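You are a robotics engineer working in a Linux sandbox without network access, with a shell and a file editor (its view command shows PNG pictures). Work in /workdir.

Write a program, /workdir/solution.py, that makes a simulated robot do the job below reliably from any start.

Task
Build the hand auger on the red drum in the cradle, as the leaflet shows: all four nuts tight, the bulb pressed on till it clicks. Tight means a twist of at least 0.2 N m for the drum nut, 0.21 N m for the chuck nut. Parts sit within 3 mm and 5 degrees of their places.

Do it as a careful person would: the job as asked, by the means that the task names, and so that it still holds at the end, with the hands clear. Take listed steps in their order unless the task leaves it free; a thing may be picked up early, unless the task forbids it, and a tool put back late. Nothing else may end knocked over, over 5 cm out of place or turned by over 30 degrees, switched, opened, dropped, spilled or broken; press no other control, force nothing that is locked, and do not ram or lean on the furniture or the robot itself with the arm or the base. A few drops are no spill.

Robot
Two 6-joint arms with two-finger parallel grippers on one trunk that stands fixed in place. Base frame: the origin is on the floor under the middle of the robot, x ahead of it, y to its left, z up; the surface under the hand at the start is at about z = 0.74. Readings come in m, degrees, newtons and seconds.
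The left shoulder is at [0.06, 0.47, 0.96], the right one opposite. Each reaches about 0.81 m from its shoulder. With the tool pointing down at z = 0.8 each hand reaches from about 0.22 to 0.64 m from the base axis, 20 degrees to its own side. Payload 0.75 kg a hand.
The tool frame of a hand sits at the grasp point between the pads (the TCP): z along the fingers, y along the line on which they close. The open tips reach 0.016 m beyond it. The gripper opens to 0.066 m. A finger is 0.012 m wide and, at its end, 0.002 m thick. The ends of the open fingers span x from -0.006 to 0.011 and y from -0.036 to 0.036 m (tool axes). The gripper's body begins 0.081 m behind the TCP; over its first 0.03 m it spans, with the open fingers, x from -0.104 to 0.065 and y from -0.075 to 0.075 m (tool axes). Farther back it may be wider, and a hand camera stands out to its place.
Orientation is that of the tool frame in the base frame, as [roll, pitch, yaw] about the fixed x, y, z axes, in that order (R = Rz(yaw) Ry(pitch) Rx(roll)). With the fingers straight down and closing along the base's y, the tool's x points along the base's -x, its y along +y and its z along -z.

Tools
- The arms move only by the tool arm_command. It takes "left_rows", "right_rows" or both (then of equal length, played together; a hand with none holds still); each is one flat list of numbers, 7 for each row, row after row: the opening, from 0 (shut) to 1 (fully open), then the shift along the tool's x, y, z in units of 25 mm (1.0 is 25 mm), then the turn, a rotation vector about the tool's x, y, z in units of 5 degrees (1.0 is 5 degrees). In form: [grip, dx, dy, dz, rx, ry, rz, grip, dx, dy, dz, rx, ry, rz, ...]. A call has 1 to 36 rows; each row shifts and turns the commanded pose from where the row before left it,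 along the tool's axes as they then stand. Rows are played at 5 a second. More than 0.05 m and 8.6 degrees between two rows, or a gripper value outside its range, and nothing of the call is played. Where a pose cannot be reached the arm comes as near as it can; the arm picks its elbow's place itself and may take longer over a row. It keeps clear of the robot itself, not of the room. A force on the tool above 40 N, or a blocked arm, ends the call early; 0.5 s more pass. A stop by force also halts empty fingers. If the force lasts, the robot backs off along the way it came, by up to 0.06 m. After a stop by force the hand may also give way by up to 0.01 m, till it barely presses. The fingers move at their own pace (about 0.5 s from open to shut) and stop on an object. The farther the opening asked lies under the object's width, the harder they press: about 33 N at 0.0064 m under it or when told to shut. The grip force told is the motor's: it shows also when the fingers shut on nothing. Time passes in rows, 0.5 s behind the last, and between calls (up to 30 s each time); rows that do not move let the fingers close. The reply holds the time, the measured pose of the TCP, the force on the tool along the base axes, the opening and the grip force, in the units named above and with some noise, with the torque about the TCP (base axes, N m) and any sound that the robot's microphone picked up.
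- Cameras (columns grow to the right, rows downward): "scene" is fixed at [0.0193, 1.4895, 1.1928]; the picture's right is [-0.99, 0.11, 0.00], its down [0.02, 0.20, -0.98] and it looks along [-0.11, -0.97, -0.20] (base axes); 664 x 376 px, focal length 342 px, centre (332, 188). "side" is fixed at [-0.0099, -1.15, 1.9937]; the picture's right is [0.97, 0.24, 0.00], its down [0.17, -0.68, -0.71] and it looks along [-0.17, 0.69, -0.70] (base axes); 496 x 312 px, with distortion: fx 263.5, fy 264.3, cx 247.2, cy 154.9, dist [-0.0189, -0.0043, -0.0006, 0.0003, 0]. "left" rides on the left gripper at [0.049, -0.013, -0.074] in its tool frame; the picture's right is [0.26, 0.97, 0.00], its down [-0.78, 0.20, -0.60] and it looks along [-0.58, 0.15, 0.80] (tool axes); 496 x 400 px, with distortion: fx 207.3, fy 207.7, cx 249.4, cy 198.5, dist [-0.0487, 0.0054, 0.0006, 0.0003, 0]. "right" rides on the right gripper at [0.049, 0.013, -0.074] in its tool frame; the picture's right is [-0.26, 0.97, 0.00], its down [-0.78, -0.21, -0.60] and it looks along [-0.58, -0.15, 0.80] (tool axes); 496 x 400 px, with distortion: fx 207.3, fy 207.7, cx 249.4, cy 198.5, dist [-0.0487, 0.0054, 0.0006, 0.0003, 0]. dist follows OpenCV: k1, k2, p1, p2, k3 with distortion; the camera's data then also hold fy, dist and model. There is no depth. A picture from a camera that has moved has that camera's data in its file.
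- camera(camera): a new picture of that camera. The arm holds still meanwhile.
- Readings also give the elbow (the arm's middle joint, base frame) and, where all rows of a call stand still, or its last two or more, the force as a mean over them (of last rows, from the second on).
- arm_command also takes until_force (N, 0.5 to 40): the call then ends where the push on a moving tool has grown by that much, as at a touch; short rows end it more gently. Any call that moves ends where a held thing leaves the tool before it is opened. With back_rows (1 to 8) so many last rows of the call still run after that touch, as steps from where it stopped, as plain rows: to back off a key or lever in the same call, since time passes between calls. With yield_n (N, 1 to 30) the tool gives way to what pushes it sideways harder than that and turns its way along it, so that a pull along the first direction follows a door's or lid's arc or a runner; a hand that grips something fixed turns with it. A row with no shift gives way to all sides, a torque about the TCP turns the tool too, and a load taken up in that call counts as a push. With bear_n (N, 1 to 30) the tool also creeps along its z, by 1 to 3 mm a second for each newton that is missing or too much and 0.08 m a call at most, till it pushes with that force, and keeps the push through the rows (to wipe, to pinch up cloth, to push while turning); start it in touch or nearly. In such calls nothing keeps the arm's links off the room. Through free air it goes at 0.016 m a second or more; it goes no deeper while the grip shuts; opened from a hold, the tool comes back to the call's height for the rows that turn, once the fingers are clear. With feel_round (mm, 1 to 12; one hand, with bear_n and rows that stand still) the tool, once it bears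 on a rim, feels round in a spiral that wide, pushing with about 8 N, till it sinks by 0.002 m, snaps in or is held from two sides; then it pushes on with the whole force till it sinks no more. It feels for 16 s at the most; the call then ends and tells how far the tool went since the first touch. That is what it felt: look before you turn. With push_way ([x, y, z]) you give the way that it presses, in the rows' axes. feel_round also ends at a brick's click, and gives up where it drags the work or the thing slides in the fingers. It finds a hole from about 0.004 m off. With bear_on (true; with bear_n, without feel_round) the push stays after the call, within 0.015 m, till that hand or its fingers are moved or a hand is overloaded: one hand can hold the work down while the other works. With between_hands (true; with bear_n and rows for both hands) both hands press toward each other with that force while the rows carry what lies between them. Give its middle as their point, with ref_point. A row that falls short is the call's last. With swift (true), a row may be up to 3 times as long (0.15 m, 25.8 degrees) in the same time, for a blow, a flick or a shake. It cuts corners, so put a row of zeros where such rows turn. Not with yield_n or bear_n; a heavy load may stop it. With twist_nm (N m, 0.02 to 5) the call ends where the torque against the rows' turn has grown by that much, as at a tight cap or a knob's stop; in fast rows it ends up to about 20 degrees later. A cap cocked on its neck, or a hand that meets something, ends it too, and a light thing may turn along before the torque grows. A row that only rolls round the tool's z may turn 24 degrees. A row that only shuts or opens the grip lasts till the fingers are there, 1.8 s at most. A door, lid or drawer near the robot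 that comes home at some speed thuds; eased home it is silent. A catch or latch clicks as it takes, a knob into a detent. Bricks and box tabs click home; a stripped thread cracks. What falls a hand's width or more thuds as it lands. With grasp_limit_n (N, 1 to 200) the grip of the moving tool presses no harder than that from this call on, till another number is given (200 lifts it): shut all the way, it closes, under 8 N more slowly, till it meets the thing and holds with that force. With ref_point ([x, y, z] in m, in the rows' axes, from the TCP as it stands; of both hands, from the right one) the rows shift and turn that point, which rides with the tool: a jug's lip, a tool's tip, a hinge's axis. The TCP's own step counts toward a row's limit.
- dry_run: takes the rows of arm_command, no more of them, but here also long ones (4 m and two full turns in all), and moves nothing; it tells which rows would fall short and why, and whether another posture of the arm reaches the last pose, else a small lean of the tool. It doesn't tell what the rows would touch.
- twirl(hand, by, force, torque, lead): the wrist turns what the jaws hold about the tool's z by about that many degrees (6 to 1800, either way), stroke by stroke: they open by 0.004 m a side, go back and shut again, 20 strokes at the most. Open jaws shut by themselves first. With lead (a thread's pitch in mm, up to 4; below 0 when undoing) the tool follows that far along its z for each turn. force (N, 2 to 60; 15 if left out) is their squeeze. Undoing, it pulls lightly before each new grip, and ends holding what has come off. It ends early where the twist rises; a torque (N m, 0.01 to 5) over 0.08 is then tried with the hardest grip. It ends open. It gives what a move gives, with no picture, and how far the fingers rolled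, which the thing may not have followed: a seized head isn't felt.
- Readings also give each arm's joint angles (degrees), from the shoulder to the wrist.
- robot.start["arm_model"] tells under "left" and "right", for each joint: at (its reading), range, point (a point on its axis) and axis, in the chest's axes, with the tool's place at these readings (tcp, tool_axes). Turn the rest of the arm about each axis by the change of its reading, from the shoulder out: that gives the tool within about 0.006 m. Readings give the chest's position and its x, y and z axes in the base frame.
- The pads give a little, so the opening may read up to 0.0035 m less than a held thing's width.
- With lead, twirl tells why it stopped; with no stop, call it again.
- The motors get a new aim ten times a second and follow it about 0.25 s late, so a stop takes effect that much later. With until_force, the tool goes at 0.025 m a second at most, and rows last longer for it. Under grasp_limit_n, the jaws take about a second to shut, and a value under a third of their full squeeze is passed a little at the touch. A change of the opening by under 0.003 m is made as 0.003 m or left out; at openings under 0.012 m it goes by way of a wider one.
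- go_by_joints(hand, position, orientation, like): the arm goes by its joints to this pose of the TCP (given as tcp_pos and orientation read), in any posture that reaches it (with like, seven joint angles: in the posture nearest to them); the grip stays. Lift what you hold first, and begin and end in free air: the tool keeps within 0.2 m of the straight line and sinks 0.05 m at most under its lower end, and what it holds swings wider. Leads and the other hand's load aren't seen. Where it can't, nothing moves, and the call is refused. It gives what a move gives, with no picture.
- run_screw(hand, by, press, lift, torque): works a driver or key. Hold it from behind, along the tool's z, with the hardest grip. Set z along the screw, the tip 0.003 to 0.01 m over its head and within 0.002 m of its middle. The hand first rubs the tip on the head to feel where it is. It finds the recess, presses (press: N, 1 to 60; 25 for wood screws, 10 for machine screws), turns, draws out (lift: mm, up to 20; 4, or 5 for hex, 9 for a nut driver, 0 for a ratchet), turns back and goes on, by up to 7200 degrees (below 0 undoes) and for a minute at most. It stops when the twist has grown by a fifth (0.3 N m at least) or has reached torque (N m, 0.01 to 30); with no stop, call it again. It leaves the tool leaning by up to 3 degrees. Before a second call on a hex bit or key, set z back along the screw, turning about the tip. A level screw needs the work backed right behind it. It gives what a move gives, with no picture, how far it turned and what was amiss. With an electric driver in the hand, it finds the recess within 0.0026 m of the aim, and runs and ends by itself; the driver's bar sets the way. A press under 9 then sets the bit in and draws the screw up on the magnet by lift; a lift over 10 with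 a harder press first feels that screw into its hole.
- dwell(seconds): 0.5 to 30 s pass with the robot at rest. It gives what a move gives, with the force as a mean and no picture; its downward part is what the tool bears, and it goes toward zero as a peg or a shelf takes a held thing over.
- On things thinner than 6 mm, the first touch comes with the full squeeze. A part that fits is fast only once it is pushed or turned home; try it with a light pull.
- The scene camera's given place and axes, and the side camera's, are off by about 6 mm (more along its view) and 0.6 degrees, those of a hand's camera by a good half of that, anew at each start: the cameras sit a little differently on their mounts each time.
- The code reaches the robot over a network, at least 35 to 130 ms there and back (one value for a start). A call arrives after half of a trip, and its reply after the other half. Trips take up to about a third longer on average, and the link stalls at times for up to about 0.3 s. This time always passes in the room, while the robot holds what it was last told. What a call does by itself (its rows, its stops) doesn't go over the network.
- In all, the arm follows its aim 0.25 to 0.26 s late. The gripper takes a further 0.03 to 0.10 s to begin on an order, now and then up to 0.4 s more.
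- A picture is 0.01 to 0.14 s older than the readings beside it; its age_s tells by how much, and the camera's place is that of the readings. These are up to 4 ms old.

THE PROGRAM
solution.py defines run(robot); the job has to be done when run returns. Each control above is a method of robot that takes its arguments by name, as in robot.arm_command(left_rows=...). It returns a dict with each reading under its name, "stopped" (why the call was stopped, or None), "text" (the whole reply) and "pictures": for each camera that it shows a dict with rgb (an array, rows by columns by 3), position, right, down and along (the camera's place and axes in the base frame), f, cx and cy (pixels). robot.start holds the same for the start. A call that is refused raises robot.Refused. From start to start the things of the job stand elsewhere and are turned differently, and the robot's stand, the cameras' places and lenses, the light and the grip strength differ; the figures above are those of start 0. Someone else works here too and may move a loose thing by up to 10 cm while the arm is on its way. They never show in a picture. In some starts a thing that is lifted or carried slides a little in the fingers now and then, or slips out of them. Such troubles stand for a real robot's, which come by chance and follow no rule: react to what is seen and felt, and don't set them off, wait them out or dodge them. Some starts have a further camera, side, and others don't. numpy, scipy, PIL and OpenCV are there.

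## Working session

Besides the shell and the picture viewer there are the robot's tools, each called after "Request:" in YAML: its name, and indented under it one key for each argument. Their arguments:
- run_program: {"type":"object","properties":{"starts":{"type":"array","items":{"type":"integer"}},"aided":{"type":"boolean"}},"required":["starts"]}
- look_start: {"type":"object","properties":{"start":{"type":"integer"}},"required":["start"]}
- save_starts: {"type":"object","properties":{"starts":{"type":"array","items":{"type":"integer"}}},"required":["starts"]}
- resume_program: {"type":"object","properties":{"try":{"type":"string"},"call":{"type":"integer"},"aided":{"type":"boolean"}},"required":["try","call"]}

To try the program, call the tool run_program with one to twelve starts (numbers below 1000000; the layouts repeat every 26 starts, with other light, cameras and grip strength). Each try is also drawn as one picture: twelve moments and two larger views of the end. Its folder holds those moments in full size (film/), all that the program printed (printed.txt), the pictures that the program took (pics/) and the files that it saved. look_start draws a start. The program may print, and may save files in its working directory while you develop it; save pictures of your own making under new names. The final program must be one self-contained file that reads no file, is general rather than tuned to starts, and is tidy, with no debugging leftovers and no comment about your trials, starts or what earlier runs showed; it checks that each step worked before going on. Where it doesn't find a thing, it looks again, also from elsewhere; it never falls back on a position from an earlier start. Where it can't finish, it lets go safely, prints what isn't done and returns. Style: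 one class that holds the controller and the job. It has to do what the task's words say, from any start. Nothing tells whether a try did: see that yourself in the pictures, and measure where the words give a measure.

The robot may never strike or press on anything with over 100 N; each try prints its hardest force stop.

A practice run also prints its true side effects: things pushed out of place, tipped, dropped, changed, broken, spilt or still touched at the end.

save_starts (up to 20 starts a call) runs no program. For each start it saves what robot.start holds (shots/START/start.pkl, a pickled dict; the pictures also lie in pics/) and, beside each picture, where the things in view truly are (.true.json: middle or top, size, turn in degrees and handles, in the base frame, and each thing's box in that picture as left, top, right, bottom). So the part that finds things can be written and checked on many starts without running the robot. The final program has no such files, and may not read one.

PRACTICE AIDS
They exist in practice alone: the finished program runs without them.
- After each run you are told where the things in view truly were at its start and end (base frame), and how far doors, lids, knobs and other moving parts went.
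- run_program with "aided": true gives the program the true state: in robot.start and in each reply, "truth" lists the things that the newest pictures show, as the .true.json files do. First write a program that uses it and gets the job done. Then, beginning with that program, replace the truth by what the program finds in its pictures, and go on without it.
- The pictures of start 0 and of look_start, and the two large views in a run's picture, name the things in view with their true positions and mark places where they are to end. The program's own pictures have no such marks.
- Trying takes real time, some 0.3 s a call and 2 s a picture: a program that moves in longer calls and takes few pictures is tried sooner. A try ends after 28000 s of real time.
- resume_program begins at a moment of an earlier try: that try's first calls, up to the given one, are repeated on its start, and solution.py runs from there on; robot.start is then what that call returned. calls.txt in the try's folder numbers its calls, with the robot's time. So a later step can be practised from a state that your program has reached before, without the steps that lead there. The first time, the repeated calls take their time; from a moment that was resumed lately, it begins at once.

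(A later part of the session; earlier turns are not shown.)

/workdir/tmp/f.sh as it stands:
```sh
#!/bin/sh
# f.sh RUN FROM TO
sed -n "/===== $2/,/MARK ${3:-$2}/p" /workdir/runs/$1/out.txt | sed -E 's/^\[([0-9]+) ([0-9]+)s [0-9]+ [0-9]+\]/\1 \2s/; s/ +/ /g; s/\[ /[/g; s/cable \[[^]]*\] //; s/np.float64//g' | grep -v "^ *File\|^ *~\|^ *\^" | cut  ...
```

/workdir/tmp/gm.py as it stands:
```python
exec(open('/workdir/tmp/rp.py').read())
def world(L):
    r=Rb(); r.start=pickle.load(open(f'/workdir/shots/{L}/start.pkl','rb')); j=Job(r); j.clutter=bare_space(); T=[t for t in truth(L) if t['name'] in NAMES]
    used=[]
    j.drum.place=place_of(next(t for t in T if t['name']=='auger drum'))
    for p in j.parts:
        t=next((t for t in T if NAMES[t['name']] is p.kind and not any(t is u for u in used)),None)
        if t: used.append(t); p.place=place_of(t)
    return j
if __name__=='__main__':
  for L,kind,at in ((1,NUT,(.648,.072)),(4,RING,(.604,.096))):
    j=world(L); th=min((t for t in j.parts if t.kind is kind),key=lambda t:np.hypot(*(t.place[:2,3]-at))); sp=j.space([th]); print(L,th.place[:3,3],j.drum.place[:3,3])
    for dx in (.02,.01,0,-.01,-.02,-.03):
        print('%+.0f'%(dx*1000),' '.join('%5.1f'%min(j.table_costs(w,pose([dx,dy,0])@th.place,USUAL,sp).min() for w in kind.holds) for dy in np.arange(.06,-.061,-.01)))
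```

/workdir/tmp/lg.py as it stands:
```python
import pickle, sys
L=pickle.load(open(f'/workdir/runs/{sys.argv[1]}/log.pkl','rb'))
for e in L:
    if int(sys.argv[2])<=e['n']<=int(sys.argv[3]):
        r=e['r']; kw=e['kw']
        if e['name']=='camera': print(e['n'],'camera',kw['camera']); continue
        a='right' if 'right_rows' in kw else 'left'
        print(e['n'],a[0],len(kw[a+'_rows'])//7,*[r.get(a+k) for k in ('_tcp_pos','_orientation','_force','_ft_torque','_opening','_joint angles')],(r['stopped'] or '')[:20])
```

View /workdir/tmp/v.png

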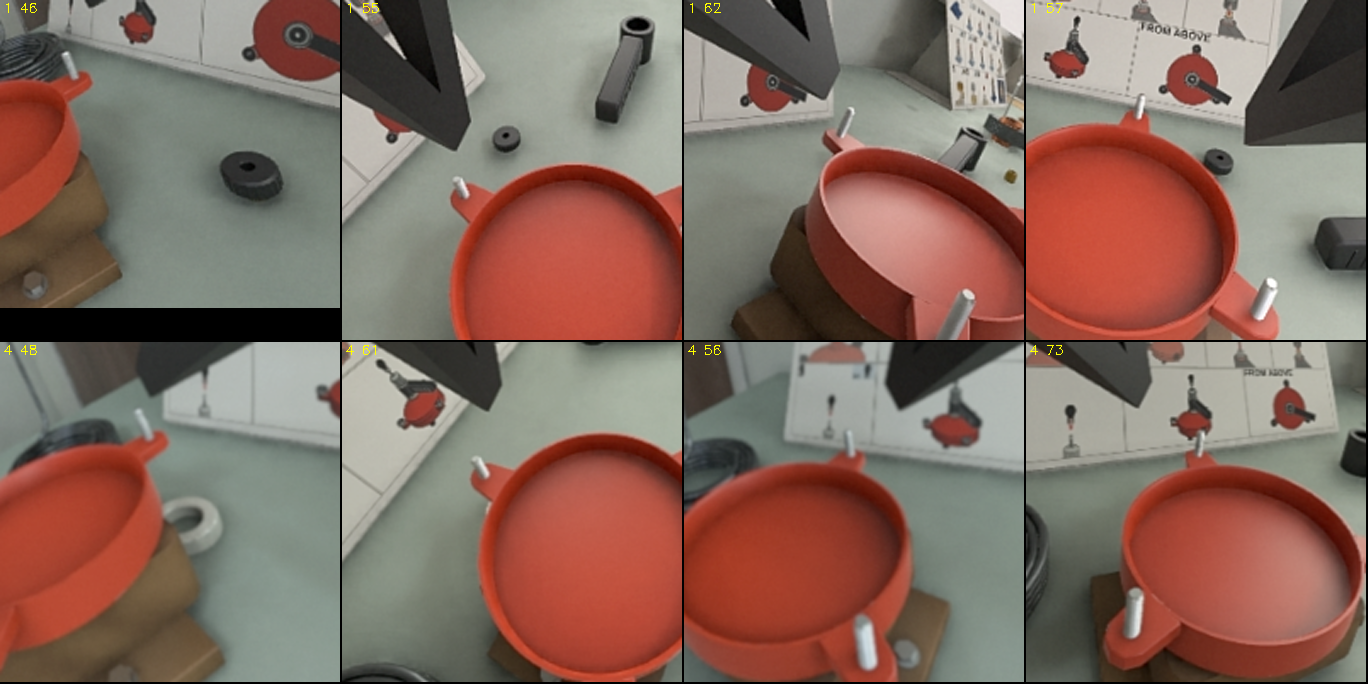

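```bash
cd /workdir; sh tmp/f.sh 052_start103 00 02 150 | grep -v "locate\|confirm" | head -24; n=$(grep -m1 "stopped:" runs/052_start103/out.txt | sed 's/.*\[\([0-9]*\)\].*/\1/'); python3 tmp/lg.py 052_start103 $((n-4)) $((n+5)) | cut -c1-175; cat tmp/pp.py; python3 tmp/pp.py 25
```

```text
0 0s ===== 00prepare
44 54s drum e[2. 0. -0.] (array([577.1, 0.3, 803. ]), (0.53)) 4
95 209s MARK 00
95 209s ===== 01gather
99 247s find grip moved [16. -3. -17.] 0.66 e[1. 5. 3.]
99 247s recover there is no way to grip the grip [None, None]
102 263s MARK 01
102 263s ===== 02seat_coil coil
106 273s find coil moved [-2. -0. 1.] 0.57 e[-2. 4. 1.]
106 273s plan coil [672. 184. 741.] left cost 14.25 hold 0 tilt 70 az -50 direct
 [113] stopped: stopped in row 7 (left hand): the arm was blocked; the commanded pose is now the measured one
114 288s grasp 0.5 0.89 open 0.0055 33.0 lean [1.8 -0.7] e[-1. 4. 5.]
 [115] stopped: stopped in row 7 (left hand): the arm was blocked; the commanded pose is now the measured one
 [116] stopped: stopped in row 7 (left hand): the held thing left the tool; the commanded pose is now the measured o
116 292s TROUBLE the coil slipped out of the fingers ['seat_coil', 'present', 'bring', 'bring', 'travel', 'follow', 'drive', 'play']
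116 292s recover [None, None]
149 365s find coil moved False 0.58 e[-1. 5. 1.]
149 365s plan coil [668. 184. 741.] left cost 13.88 hold 0 tilt 70 az -50 direct
 [159] stopped: stopped in row 7 (left hand): the arm was blocked; the commanded pose is now the measured one
160 382s grasp 0.8 0.92 open 0.0055 33.4 lean [2.1 -0.7] e[-0. 5. 4.]
 [161] stopped: stopped in row 7 (left hand): the arm was blocked; the commanded pose is now the measured one
 [162] stopped: stopped in row 9 (left hand): the arm was blocked; the commanded pose is now the measured one
 [163] stopped: stopped in row 11 (left hand): the arm was blocked; the commanded pose is now the measured one
 [164] stopped: stopped in row 14 (left hand): the force on the tool passed its limit at 40 N (the readings are from
109 l 5 [0.6623, 0.183, 0.9171] [176.1, 67.1, 126.8] [3.0, 0.2, 3.6] [-0.06, 0.01, -0.31] 0.0175 [17.1, 41.6, 0.0, 78.3, 96.3, 29.4, -112.5] 
110 camera left
111 l 2 [0.6624, 0.1831, 0.9119] [177.5, 66.8, 128.2] [-13.4, 4.0, 2.5] [-0.14, 0.0, -0.25] 0.0175 [17.1, 42.2, 0.0, 78.2, 96.4, 29.3, -112.2] 
112 l 4 [0.6633, 0.1836, 0.9119] [176.3, 67.0, 126.9] [-9.2, 2.4, 3.8] [0.31, 0.02, 0.24] 0.0055 [17.0, 42.3, 0.0, 78.1, 96.9, 29.4, -113.2] 
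113 l 7 [0.6648, 0.1839, 0.9151] [178.9, 65.3, 129.3] [-2.0, 1.2, 0.4] [0.0, -0.02, 0.08] 0.0055 [16.9, 42.2, 0.0, 76.4, 89.8, 29.3, -105.3] stopped in row 7 (le
114 camera left
115 l 27 [0.6706, 0.1817, 0.9317] [-177.3, 63.1, 132.2] [2.6, 0.4, -2.0] [-0.03, -0.01, -0.24] 0.0055 [16.8, 42.1, 0.0, 71.6, 76.8, 30.8, -90.3] stopped in row 7 (le
116 l 32 [0.6775, 0.1791, 1.0156] [-177.5, 65.6, 131.8] [-5.6, 1.3, -1.1] [-0.06, -0.09, 0.17] 0.0 [16.6, 37.8, 0.0, 64.2, 64.3, 34.7, -74.3] stopped in row 7 (le
117 l 2 [0.6776, 0.1793, 1.0156] [-177.5, 65.6, 131.9] [-6.7, 1.9, -1.6] [-0.09, -0.12, 0.24] 0.006 [16.6, 37.8, 0.0, 64.2, 64.2, 34.7, -74.2] 
118 l 5 [0.6785, 0.1797, 1.0446] [-177.2, 65.9, 132.6] [-0.7, -0.7, -6.3] [-0.04, -0.12, 0.23] 0.006 [16.6, 36.6, 0.0, 60.9, 59.0, 36.3, -67.4] 
exec(open('/workdir/tmp/gm.py').read().split("if __name__")[0])
for L in map(int,sys.argv[1:]):
    j=world(L)
    for p in j.parts[:5]: j.add(p,p.step.seat)
    j.parts=j.parts[:5]; row=[]; t0=time.time()
    for th in j.parts[2:5]:
        top=carry(j.drum.place,[*th.seat[:2,3],STUD_TOP]); d,s=j.plan_pinch(th,top-UP*.008,9,27,MM),j.plan_pinch(th,top-UP*.0025,9,27,-MM); w=s if s.cost+3<d.cost else d
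        row.append('%s %.1f'%('push' if w is s else 'deep',w.cost)+(' %s t%d lean%d %d..%d'%(w.arm.name[0],w.tilt,w.lean,*w.azimuths[[0,-1]]) if w.cost<np.inf else ''))
    print(L,j.drum.place[:2,3].round(3),' | '.join(row),'%.0fs'%(time.time()-t0),flush=True)
25 [0.576 0.   ] deep inf | deep 1.0 l t25 lean0 -37..-64 | deep 1.0 r t25 lean0 64..37 1s
```

```bash
cd /workdir; ls; ls dev tmp | head -120; wc -l dev/*.py solution.py; cat dev/mk.sh
```

```text
dev
old
pics
runs
shots
solution.py
start0
tmp
dev:
__pycache__
base.py
dbg.py
e1.py
e10.py
e11.py
e12.py
e13.py
e14.py
e15.py
e16.py
e2.py
e3.py
e4.py
e5.py
e6.py
e7.py
e8.py
e9.py
full.py
geo.py
hand.py
harness.py
harness_old.py
job_0.py
job_1.py
job_2.py
job_3.py
job_4.py
job_5.py
kin.py
lib.py
mk.sh
scan.py
shapefit.py
shapes.py
sight.py
space.py
t1.py

tmp:
A.npy
a.png
a.py
a1.py
a2.py
a3.py
a4.py
a5.py
all.txt
b.png
bv.py
bv2.py
c10.py
c11.py
c12.py
c13.py
c14.py
c8.py
c9.py
cand0.pkl
cand1.pkl
cand10.pkl
cand11.pkl
cand12.pkl
cand13.pkl
cand14.pkl
cand15.pkl
cand16.pkl
cand17.pkl
cand18.pkl
cand19.pkl
cand2.pkl
cand20.pkl
cand21.pkl
cand22.pkl
cand23.pkl
cand24.pkl
cand25.pkl
cand3.pkl
cand4.pkl
cand5.pkl
cand6.pkl
cand7.pkl
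cand8.pkl
cand9.pkl
cr.py
cr2.py
crop.py
crops.py
d1.py
d2.py
d3.py
d4.py
dbg1.py
dbg2.py
ditems.pkl
ditems2.pkl
dk.py
e.py
e_1.py
e_10.py
e_11.py
e_12.py
e_13.py
e_14.py
e_2.py
e_3.py
e_4.py
e_5.py
e_6.py
e_7.py
e_8.py
e_9.py
ed.py
f.sh
f1.py
f2.py
f3.py
    74 dev/base.py
    34 dev/dbg.py
    27 dev/e1.py
    17 dev/e10.py
    18 dev/e11.py
     8 dev/e12.py
    26 dev/e13.py
    54 dev/e14.py
     2 dev/e15.py
    24 dev/e16.py
    18 dev/e2.py
    16 dev/e3.py
    15 dev/e4.py
    20 dev/e5.py
    29 dev/e6.py
     9 dev/e7.py
    21 dev/e8.py
    20 dev/e9.py
  2163 dev/full.py
   316 dev/geo.py
   100 dev/hand.py
   125 dev/harness.py
   211 dev/harness_old.py
   343 dev/job_0.py
   258 dev/job_1.py
   271 dev/job_2.py
   172 dev/job_3.py
   114 dev/job_4.py
    73 dev/job_5.py
    85 dev/kin.py
   932 dev/lib.py
   243 dev/scan.py
    45 dev/shapefit.py
   124 dev/shapes.py
    29 dev/sight.py
    35 dev/space.py
    59 dev/t1.py
  2290 solution.py
  8420 total
#!/bin/sh
cd /workdir/dev
cat geo.py kin.py hand.py space.py shapes.py sight.py scan.py > lib.py
cat lib.py job_*.py > full.py
if [ -n "$1" ]; then cat full.py harness.py $1 > ../solution.py; fi
```

```bash
cd /workdir; (python tmp/mock.py 12 > tmp/mock12.log 2>&1 &) ; (python tmp/mock.py 8 > tmp/mock8.log 2>&1 &); cat dev/geo.py dev/kin.py
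```

```text
from itertools import product
from types import SimpleNamespace as Bag

import cv2
import numpy as np
from scipy.ndimage import distance_transform_edt, map_coordinates
from scipy.optimize import least_squares
from scipy.spatial import ConvexHull
from scipy.spatial.transform import Rotation

MM = 0.001
UP = np.array([0.0, 0.0, 1.0])


# ---------------------------------------------------------------- frames

def unit(v):
    return v / np.maximum(np.linalg.norm(v, axis=-1, keepdims=True), 1e-12)


def turn(axis, degrees):
    """Rotation matrix about the x, y or z axis."""
    c, s = np.cos(np.radians(degrees)), np.sin(np.radians(degrees))
    if axis == 'x':
        return np.array([[1, 0, 0], [0, c, -s], [0, s, c]])
    if axis == 'y':
        return np.array([[c, 0, s], [0, 1, 0], [-s, 0, c]])
    return np.array([[c, -s, 0], [s, c, 0], [0, 0, 1]])


def spin(vector):
    """Rotation matrix of a rotation vector in degrees."""
    return cv2.Rodrigues(np.radians(np.asarray(vector, float)))[0]


def spin_of(rotation):
    return np.degrees(Rotation.from_matrix(rotation).as_rotvec())


def righting(direction):
    """The least rotation that takes a direction straight up."""
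    axis = np.cross(direction, UP)
    return spin(unit(axis) * np.degrees(np.arctan2(np.linalg.norm(axis), direction[2])))


def pose(position=(0, 0, 0), rotation=np.eye(3)):
    matrix = np.zeros(rotation.shape[:-2] + (4, 4))
    matrix[..., :3, :3], matrix[..., :3, 3], matrix[..., 3, 3] = rotation, position, 1
    return matrix


def inverse(matrix):
    return pose(-matrix[:3, :3].T @ matrix[:3, 3], matrix[:3, :3].T)


def carry(matrix, points):
    return np.asarray(points) @ matrix[:3, :3].T + matrix[:3, 3]


def nudged(matrix, change):
    """A pose shifted (m) and turned (degrees) about its own origin, along the outer axes."""
    return pose(matrix[:3, 3] + change[:3], spin(change[3:6]) @ matrix[:3, :3])


def wrap(degrees, period=360):
    return (degrees + period / 2) % period - period / 2


def heading(v):
    return np.degrees(np.arctan2(v[1], v[0]))


def polar(radius, degrees, z=0.0):
    return np.array([radius * np.cos(np.radians(degrees)), radius * np.sin(np.radians(degrees)), z])


# ---------------------------------------------------------------- solids

def lathe(outline, at=(0, 0, 0)):
    """A solid of revolution about z from a closed (radius, height) outline in mm."""
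    return Bag(outline=np.array(outline, float) * MM, at=np.array(at, float) * MM)


def hull(corners):
    """A convex solid from its corners in mm."""
    points = np.array(corners, float) * MM
    convex = ConvexHull(points)
    edges = []
    for face, (simplex, neighbours) in enumerate(zip(convex.simplices, convex.neighbors)):
        for k, other in enumerate(neighbours):
            if other > face and convex.equations[face, :3] @ convex.equations[other, :3] < 0.995:
                edges.append((*points[np.delete(simplex, k)], convex.equations[face, :3], convex.equations[other, :3]))
    return Bag(outline=None, planes=np.unique(convex.equations.round(7), axis=0), edges=np.array(edges), points=points)


def wire(*lines):
    """Bare straight edges between corners in mm, which hide nothing."""
    return Bag(outline=None, planes=None, lines=np.array(lines, float) * MM)


def placed(shape, place):
    """The solids of an upright shape, moved to a place."""
    return [hull(carry(place, solid.points) / MM) if solid.outline is None else Bag(outline=solid.outline, at=carry(place, solid.at))
            for solid in shape]


def cast(shape, origin, rays):
    """Distance along each unit ray to the first surface of a shape (a list of solids)."""
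    nearest = np.full(len(rays), np.inf)
    with np.errstate(all='ignore'):
        for solid in shape:
            if solid.outline is None and solid.planes is None:
                continue
            if solid.outline is None:
                slope = rays @ solid.planes[:, :3].T
                t = -(solid.planes[:, :3] @ origin + solid.planes[:, 3]) / slope
                enter, leave = np.where(slope < 0, t, 0).max(1), np.where(slope >= 0, t, np.inf).min(1)
                nearest = np.minimum(nearest, np.where((enter < leave) & (enter > 0), enter, np.inf))
                continue
            o = origin - solid.at
            a, b, c = (rays[:, :2] ** 2).sum(1), rays[:, :2] @ o[:2], o[:2] @ o[:2]
            for (r0, z0), (r1, z1) in zip(solid.outline, np.roll(solid.outline, -1, 0)):
                if z0 == z1:
                    t = (z0 - o[2]) / rays[:, 2]
                    square = a * t * t + 2 * b * t + c
                    hits = [(t, (square - r0 * r0) * (square - r1 * r1) <= 0)]
                elif r0 or r1:
                    k = (r1 - r0) / (z1 - z0)
                    u, v = k * rays[:, 2], r0 + k * (o[2] - z0)
                    root = np.sqrt((b - u * v) ** 2 - (a - u * u) * (c - v * v))
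                    both = [(u * v - b + s * root) / (a - u * u) for s in (-1, 1)]
                    hits = [(t, (o[2] + t * rays[:, 2] - z0) * (o[2] + t * rays[:, 2] - z1) <= 0) for t in both]
                else:
                    continue
                for t, valid in hits:
                    nearest = np.where(valid & (t > 0) & (t < nearest), t, nearest)
    return nearest


def edge_points(shape, eye, spacing):
    """Points and tangents on the creases and limbs of a shape as it is seen from the eye; a soft crease has a short tangent."""
    points, tangents = [], []

    def line(a, b):
        count = int(np.linalg.norm(np.cross(b - a, unit(a - eye))) / spacing + 0.5)
        if count:
            points.append(a + np.outer((np.arange(count) + 0.5) / count, b - a))
            tangents.append(np.tile(unit(b - a), (count, 1)))

    for solid in shape:
        if solid.outline is None and solid.planes is None:
            for a, b in solid.lines:
                line(a, b)
            continue
        if solid.outline is None:
            for a, b, one, two in solid.edges:
                facing = one @ (eye - a), two @ (eye - a)
                if max(facing) > 0 and (min(facing) < 0 or one @ two < 0.6):
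                    line(a, b)
            continue
        o = eye - solid.at
        sides = unit(np.roll(solid.outline, -1, 0) - solid.outline)
        for (r0, z0), (r1, z1), bend in zip(solid.outline, np.roll(solid.outline, -1, 0), (sides * np.roll(sides, 1, 0)).sum(1)):
            if r0:
                angles = np.linspace(0, 2 * np.pi, max(10, int(2 * np.pi * r0 / spacing)), endpoint=False)
                ring = np.c_[np.cos(angles), np.sin(angles), 0 * angles]
                points.append(solid.at + r0 * ring + z0 * UP)
                tangents.append(np.cross(UP, ring) * (1 if bend < 0.85 else 0.1))
            if z1 > z0 and (r0 or r1):
                cosine = (r0 + (r1 - r0) / (z1 - z0) * (o[2] - z0)) / max(np.hypot(o[0], o[1]), 1e-9)
                for side in (-1, 1) if abs(cosine) < 1 else ():
                    angle = heading(o) + side * np.degrees(np.arccos(cosine))
                    line(solid.at + polar(r0, angle, z0), solid.at + polar(r1, angle, z1))
    return np.vstack(points), np.vstack(tangents)


# ---------------------------------------------------------------- pictures

def make_view(picture):
    """A picture with its lens and its camera's pose as read."""
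    rotation = Rotation.from_matrix(np.array([picture['right'], picture['down'], picture['along']]).T).as_matrix()
    return Bag(rgb=np.asarray(picture['rgb']).astype(np.float32), pose=pose(picture['position'], rotation),
               focal=np.array([picture['f'], picture.get('fy', picture['f'])]),
               centre=np.array([picture['cx'], picture['cy']]), dist=np.array(picture.get('dist', np.zeros(5)), float))


def distort(view, xy):
    k1, k2, p1, p2, k3 = view.dist
    x, y = xy[..., 0], xy[..., 1]
    r = np.minimum(x * x + y * y, 4)
    scale = 1 + r * (k1 + r * (k2 + r * k3))
    return np.stack([x * scale + 2 * p1 * x * y + p2 * (r + 2 * x * x), y * scale + 2 * p2 * x * y + p1 * (r + 2 * y * y)], -1)


def project(view, points):
    """Pixels of points that are given in the camera's frame."""
    return distort(view, points[..., :2] / np.maximum(points[..., 2:], 1e-4)) * view.focal + view.centre - 0.5


def rays_of(view, pixels):
    wanted = (np.asarray(pixels, float) + 0.5 - view.centre) / view.focal
    xy = wanted
    for _ in range(6):
        xy = xy + wanted - distort(view, xy)
    return unit(np.concatenate([xy, np.ones_like(xy[..., :1])], -1))


def sample(image, pixels):
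    flat = np.asarray(pixels, np.float32).reshape(len(pixels), -1, 2)
    values = cv2.remap(image, flat, None, cv2.INTER_LINEAR, borderMode=cv2.BORDER_REPLICATE)
    return values.reshape(pixels.shape[:-1] + image.shape[2:])


def depth_of(things, rays):
    """Distance to the nearest of some (shape, pose in the camera's frame) along each ray."""
    depth = np.full(len(rays), np.inf)
    for shape, place in things:
        depth = np.minimum(depth, cast(shape, inverse(place)[:3, 3], rays @ place[:3, :3]))
    return depth


def contour(view, shape, place, screens=(), step=2.5):
    """The visible edges of a shape at a pose in the camera's frame; screens may hide some of them."""
    eye = inverse(place)[:3, 3]
    local, tangents = edge_points(shape, eye, step * np.linalg.norm(eye) / view.focal[0])
    points = carry(place, local)
    pixels = project(view, points)
    along = project(view, carry(place, local + 1e-4 * tangents)) - pixels
    normals = unit(along[:, ::-1] * [1, -1])
    reach = np.linalg.norm(points, axis=1)
    keep = (points[:, 2] > 0.01) & (pixels > 4).all(1) & (pixels < np.array(view.rgb.shape[1::-1]) - 5).all(1)
    local, pixels, normals, reach = local[keep], pixels[keep], normals[keep], reach[keep]
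    sharp = np.linalg.norm(tangents[keep], axis=1) > 0.5
    offsets = np.array([-0.1, 0.1, -1.5, 1.5])
    rays = rays_of(view, pixels + offsets[:, None, None] * normals).reshape(-1, 3)
    own = depth_of([(shape, place)], rays).reshape(4, -1) - reach
    other = depth_of(screens, rays).reshape(4, -1) - reach
    slack = 0.004 * reach + 0.3 * MM
    keep = (own[:2].max(0) > -slack) & (other.min(0) > -3 * MM)
    side = np.isinf(own[1]).astype(int) - np.isinf(own[0])
    inner = (side == 0) & np.isfinite(own).any(0)
    keep &= ~inner | np.isfinite(own).all(0) & sharp
    normals = normals * np.where(side < 0, -1, 1)[:, None]
    return Bag(local=local[keep], pixels=pixels[keep], normals=normals[keep], outer=~inner[keep])


def edge_strength(view, pixels, normals, reach):
    """Colour slope across each edge point, every half pixel within reach of it."""
    steps = np.arange(-reach - 1, reach + 1.01, 0.5)
    line = pixels[:, None] + steps[:, None] * normals[:, None]
    aside = normals[:, None, ::-1] * [1, -1]
    colours = sum(sample(view.rgb, line + k * aside) for k in (-0.9, 0, 0.9)) / 3
    slope = (colours[:, 4:] + colours[:, 3:-1] - colours[:, 1:-3] - colours[:, :-4]) / 3
    return steps[2:-2], np.linalg.norm(slope, axis=2)


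def match_edges(view, edges, reach):
    """For each edge point the offset to the picture's likeliest edge, and how much to trust it."""
    steps, strength = edge_strength(view, edges.pixels, edges.normals, np.ceil(reach) + 1)
    left, middle, right = strength[:, :-2], strength[:, 1:-1], strength[:, 2:]
    score = ((middle >= left) & (middle > right)) * middle / (middle + 25) * np.exp(-(steps[1:-1] / reach) ** 2)
    rows, best = np.arange(len(score)), score.argmax(1)
    a, b, c = left[rows, best], middle[rows, best], right[rows, best]
    offset = steps[1:-1][best] + 0.25 * (a - c) / np.minimum(a - 2 * b + c, -1e-6)
    trust = (score[rows, best] > 0) * np.clip((b - 4) / 12, 0, 1)
    return np.where(trust > 0, offset, 0), trust


def fit(layout, spread, reaches=(5, 3, 2, 1.5, 1.5), start=None):
    """Fits parameters so that modelled edges meet those in the pictures.

    layout(x) lists (view, shape, pose in the camera's frame, screens); spread is each parameter's prior deviation from zero.
    """
    spread = np.array(spread, float)
    x = np.zeros(len(spread)) if start is None else np.array(start, float)
    result = Bag(x=x, score=0.0, scores=[0.0] * len(layout(x)), covariance=np.diag(spread ** 2))
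    for reach in reaches:
        items = layout(x)
        varied = [layout(x + 0.01 * spread * e) for e in np.eye(len(x))]
        slopes, offsets, weights, scores = [], [], [], []
        for k, (view, shape, place, screens) in enumerate(items):
            edges = contour(view, shape, place, screens)
            if len(edges.local) < 3:
                scores.append(0.0)
                continue
            offset, trust = match_edges(view, edges, reach)
            moved = np.array([project(view, carry(other[k][2], edges.local)) for other in varied])
            slopes.append(((moved - edges.pixels) * edges.normals).sum(2).T / 0.01)
            offsets.append(offset)
            weights.append(trust * np.where(edges.outer, 1.0, 0.4))
            scores.append(np.average(trust * (abs(offset) < 1), weights=np.where(edges.outer, 1.0, 0.2)))
        if not slopes:
            return result
        slope, offset, weight = np.vstack(slopes), np.concatenate(offsets), np.concatenate(weights)
        step = np.zeros(len(x))
        for scale in np.array([1, 0.6, 0.4, 0.3, 0.3]) * reach:
            w = weight / (1 + ((offset - slope @ step) / scale) ** 2) ** 2
            normal = slope.T @ (slope * w[:, None]) + np.eye(len(x))
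            step = np.linalg.solve(normal, slope.T @ (w * offset) - x / spread)
        x = x + step * spread
        result = Bag(x=x, score=float(np.mean(scores)), scores=scores, covariance=np.linalg.inv(normal) * np.outer(spread, spread))
    return result


def best_shift(view, edges, reach):
    """The shift in the picture, within reach, that lays the edge points best on edges."""
    smooth = cv2.GaussianBlur(view.rgb, (0, 0), 1.0)
    dx, dy = (cv2.copyMakeBorder(cv2.Sobel(smooth, -1, k, 1 - k, scale=1 / 8), *[reach + 1] * 4, cv2.BORDER_CONSTANT) for k in (1, 0))
    total = np.zeros((2 * reach + 1,) * 2)
    for (u, v), (nx, ny), outer in zip(edges.pixels.round().astype(int) + 1, edges.normals, edges.outer):
        window = slice(v, v + 2 * reach + 1), slice(u, u + 2 * reach + 1)
        across = np.linalg.norm(dx[window] * nx + dy[window] * ny, axis=2)
        along = np.linalg.norm(dx[window] * ny - dy[window] * nx, axis=2)
        total += (1.0 if outer else 0.4) * np.maximum(across - along, 0) / (across + 8)
    v, u = np.unravel_index(total.argmax(), total.shape)
    return np.array([u, v]) - reach, total.max() / max(np.where(edges.outer, 1.0, 0.4).sum(), 1)


# ---------------------------------------------------------------- the arms

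UPPER_ARM, FOREARM, HAND = np.array([0.0595, 0.0, 0.3]), 0.3, 0.1997
LOWEST = np.array([-105, -50, 16, -170, 8, -172.0])
HIGHEST = np.array([105, 69, 145, 170, 123, 172.0])
STIFFNESS = np.array([1.9, 1.9, 3.3, 0.7, 1.1, 0.4])
FRICTION = np.array([0.28, 2.2, 1.6, 0.1, 0.24, 0.05])
LIMB_WEIGHTS, SHOULDER_TORQUE = (19.6, 10.5, 2.9), 10.2
IDLE_TORQUE = np.array([0, -0.6, -0.1, 0, 0, 0])
SAG = np.array([0, 2.3, 0.7, 1.0, -1.0, 0])
ONSET = np.array([0.05, 0.03, 0.2, 0.3, 0.3, 0.3])
DOWN = np.diag([-1.0, 1.0, -1.0])
OPENING = 0.066


def chain(arm, q):
    """The elbow, the wrist, the six joint axes and the tool's pose at some joint angles."""
    waist = turn('z', q[0])
    elbow = arm.shoulder + waist @ turn('y', q[1]) @ UPPER_ARM
    forearm = waist @ turn('y', q[1] + q[2]) @ turn('z', q[3])
    wrist = elbow + FOREARM * forearm[:, 2]
    tool = forearm @ turn('y', q[4]) @ turn('z', q[5])
    axes = np.array([UP, waist[:, 1], waist[:, 1], forearm[:, 2], forearm[:, 1], tool[:, 2]])
    return elbow, wrist, axes, pose(wrist + HAND * tool[:, 2], tool)


def forward(arm, q):
    return chain(arm, q)[3]


def jacobian(arm, q, point=(0, 0, 0)):
    """Shift (m) of a point of the tool and turn (degrees) of the tool for a degree of each joint."""
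    elbow, wrist, axes, tool = chain(arm, q)
    levers = carry(tool, point) - np.array([arm.shoulder, arm.shoulder, elbow, wrist, wrist, wrist])
    return np.vstack([np.radians(np.cross(axes, levers)).T, axes.T])


def backward(arm, tool):
    """Joint angles for a tool pose, or for each in a list; they are not numbers where the arm is too short."""
    x, y, z = (tool[..., :3, 3] - HAND * tool[..., :3, 2] - arm.shoulder).T
    upper, kink = np.linalg.norm(UPPER_ARM), np.arctan2(UPPER_ARM[0], UPPER_ARM[2])
    cosine = (x * x + y * y + z * z - upper ** 2 - FOREARM ** 2) / (2 * upper * FOREARM)
    bend, waist = np.arccos(np.where(abs(cosine) < 1, cosine, np.nan)), np.arctan2(y, x)
    lean = np.arctan2(np.hypot(x, y), z) - np.arctan2(FOREARM * np.sin(bend), upper + FOREARM * cosine)
    c, s, axes = np.cos(waist), np.sin(waist), tool[..., :3, :3].T
    out, aside = c * axes[:, 0] + s * axes[:, 1], c * axes[:, 1] - s * axes[:, 0]
    c, s = np.cos(lean + bend), np.sin(lean + bend)
    under, along = c * out - s * axes[:, 2], s * out + c * axes[:, 2]
    return np.degrees([waist, lean - kink, bend + kink, np.arctan2(aside[2], under[2]), np.arccos(np.clip(along[2], -1, 1)),
                       np.arctan2(along[1], -along[0])]).T


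def shoulder_torque(q, weight):
    """What the shoulder bears (N m) with a weight in the fingers."""
    lean, dip, roll, bend = np.radians([q[..., 1], q[..., 1] + q[..., 2], q[..., 3], q[..., 4]])
    levers = (UPPER_ARM[2] * np.sin(lean) + UPPER_ARM[0] * np.cos(lean), FOREARM * np.sin(dip),
              HAND * (np.cos(dip) * np.sin(bend) * np.cos(roll) + np.sin(dip) * np.cos(bend)))
    return sum((limb + weight) * lever for limb, lever in zip(LIMB_WEIGHTS, levers))


def strain(q, weight=0.0, push=0.0):
    """How badly an arm does fine work with a weight or a push: stretched, with a straight wrist or near a joint's end."""
    cost = np.maximum(45 - q[..., 2], 0) / 15 + np.maximum(27 - q[..., 2], 0) / 4 + (weight + push) * np.maximum(60 - q[..., 2], 0) / 40
    cost = cost + np.maximum(30 - q[..., 4], 0) / 10 + abs(q[..., 3]) / 120
    cost = cost + np.maximum(abs(q) - HIGHEST + 12, 0)[..., 3:].sum(-1) / 6
    overload = np.maximum(shoulder_torque(q, weight) - SHOULDER_TORQUE, 0) * (weight > 0)
    return np.where(((LOWEST < q) & (q < HIGHEST)).all(-1) & (overload < 1.8), cost + 4 * overload, np.inf)


def attitude(azimuth, tilt, roll=0.0):
    """A tool that points down, leant by tilt so that its fingers point toward the azimuth, then rolled."""
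    return turn('z', azimuth) @ turn('y', -tilt) @ DOWN @ turn('z', roll)


def between(a, b, share):
    change = spin_of(b[:3, :3] @ a[:3, :3].T)
    return nudged(a, share * np.r_[b[:3, 3] - a[:3, 3], change])


def apart(a, b):
    """Distance (m) and angle (degrees) between two poses."""
    cosine = (np.trace(a[:3, :3].T @ b[:3, :3]) - 1) / 2
    return np.linalg.norm(a[:3, 3] - b[:3, 3]), np.degrees(np.arccos(np.clip(cosine, -1, 1)))
```

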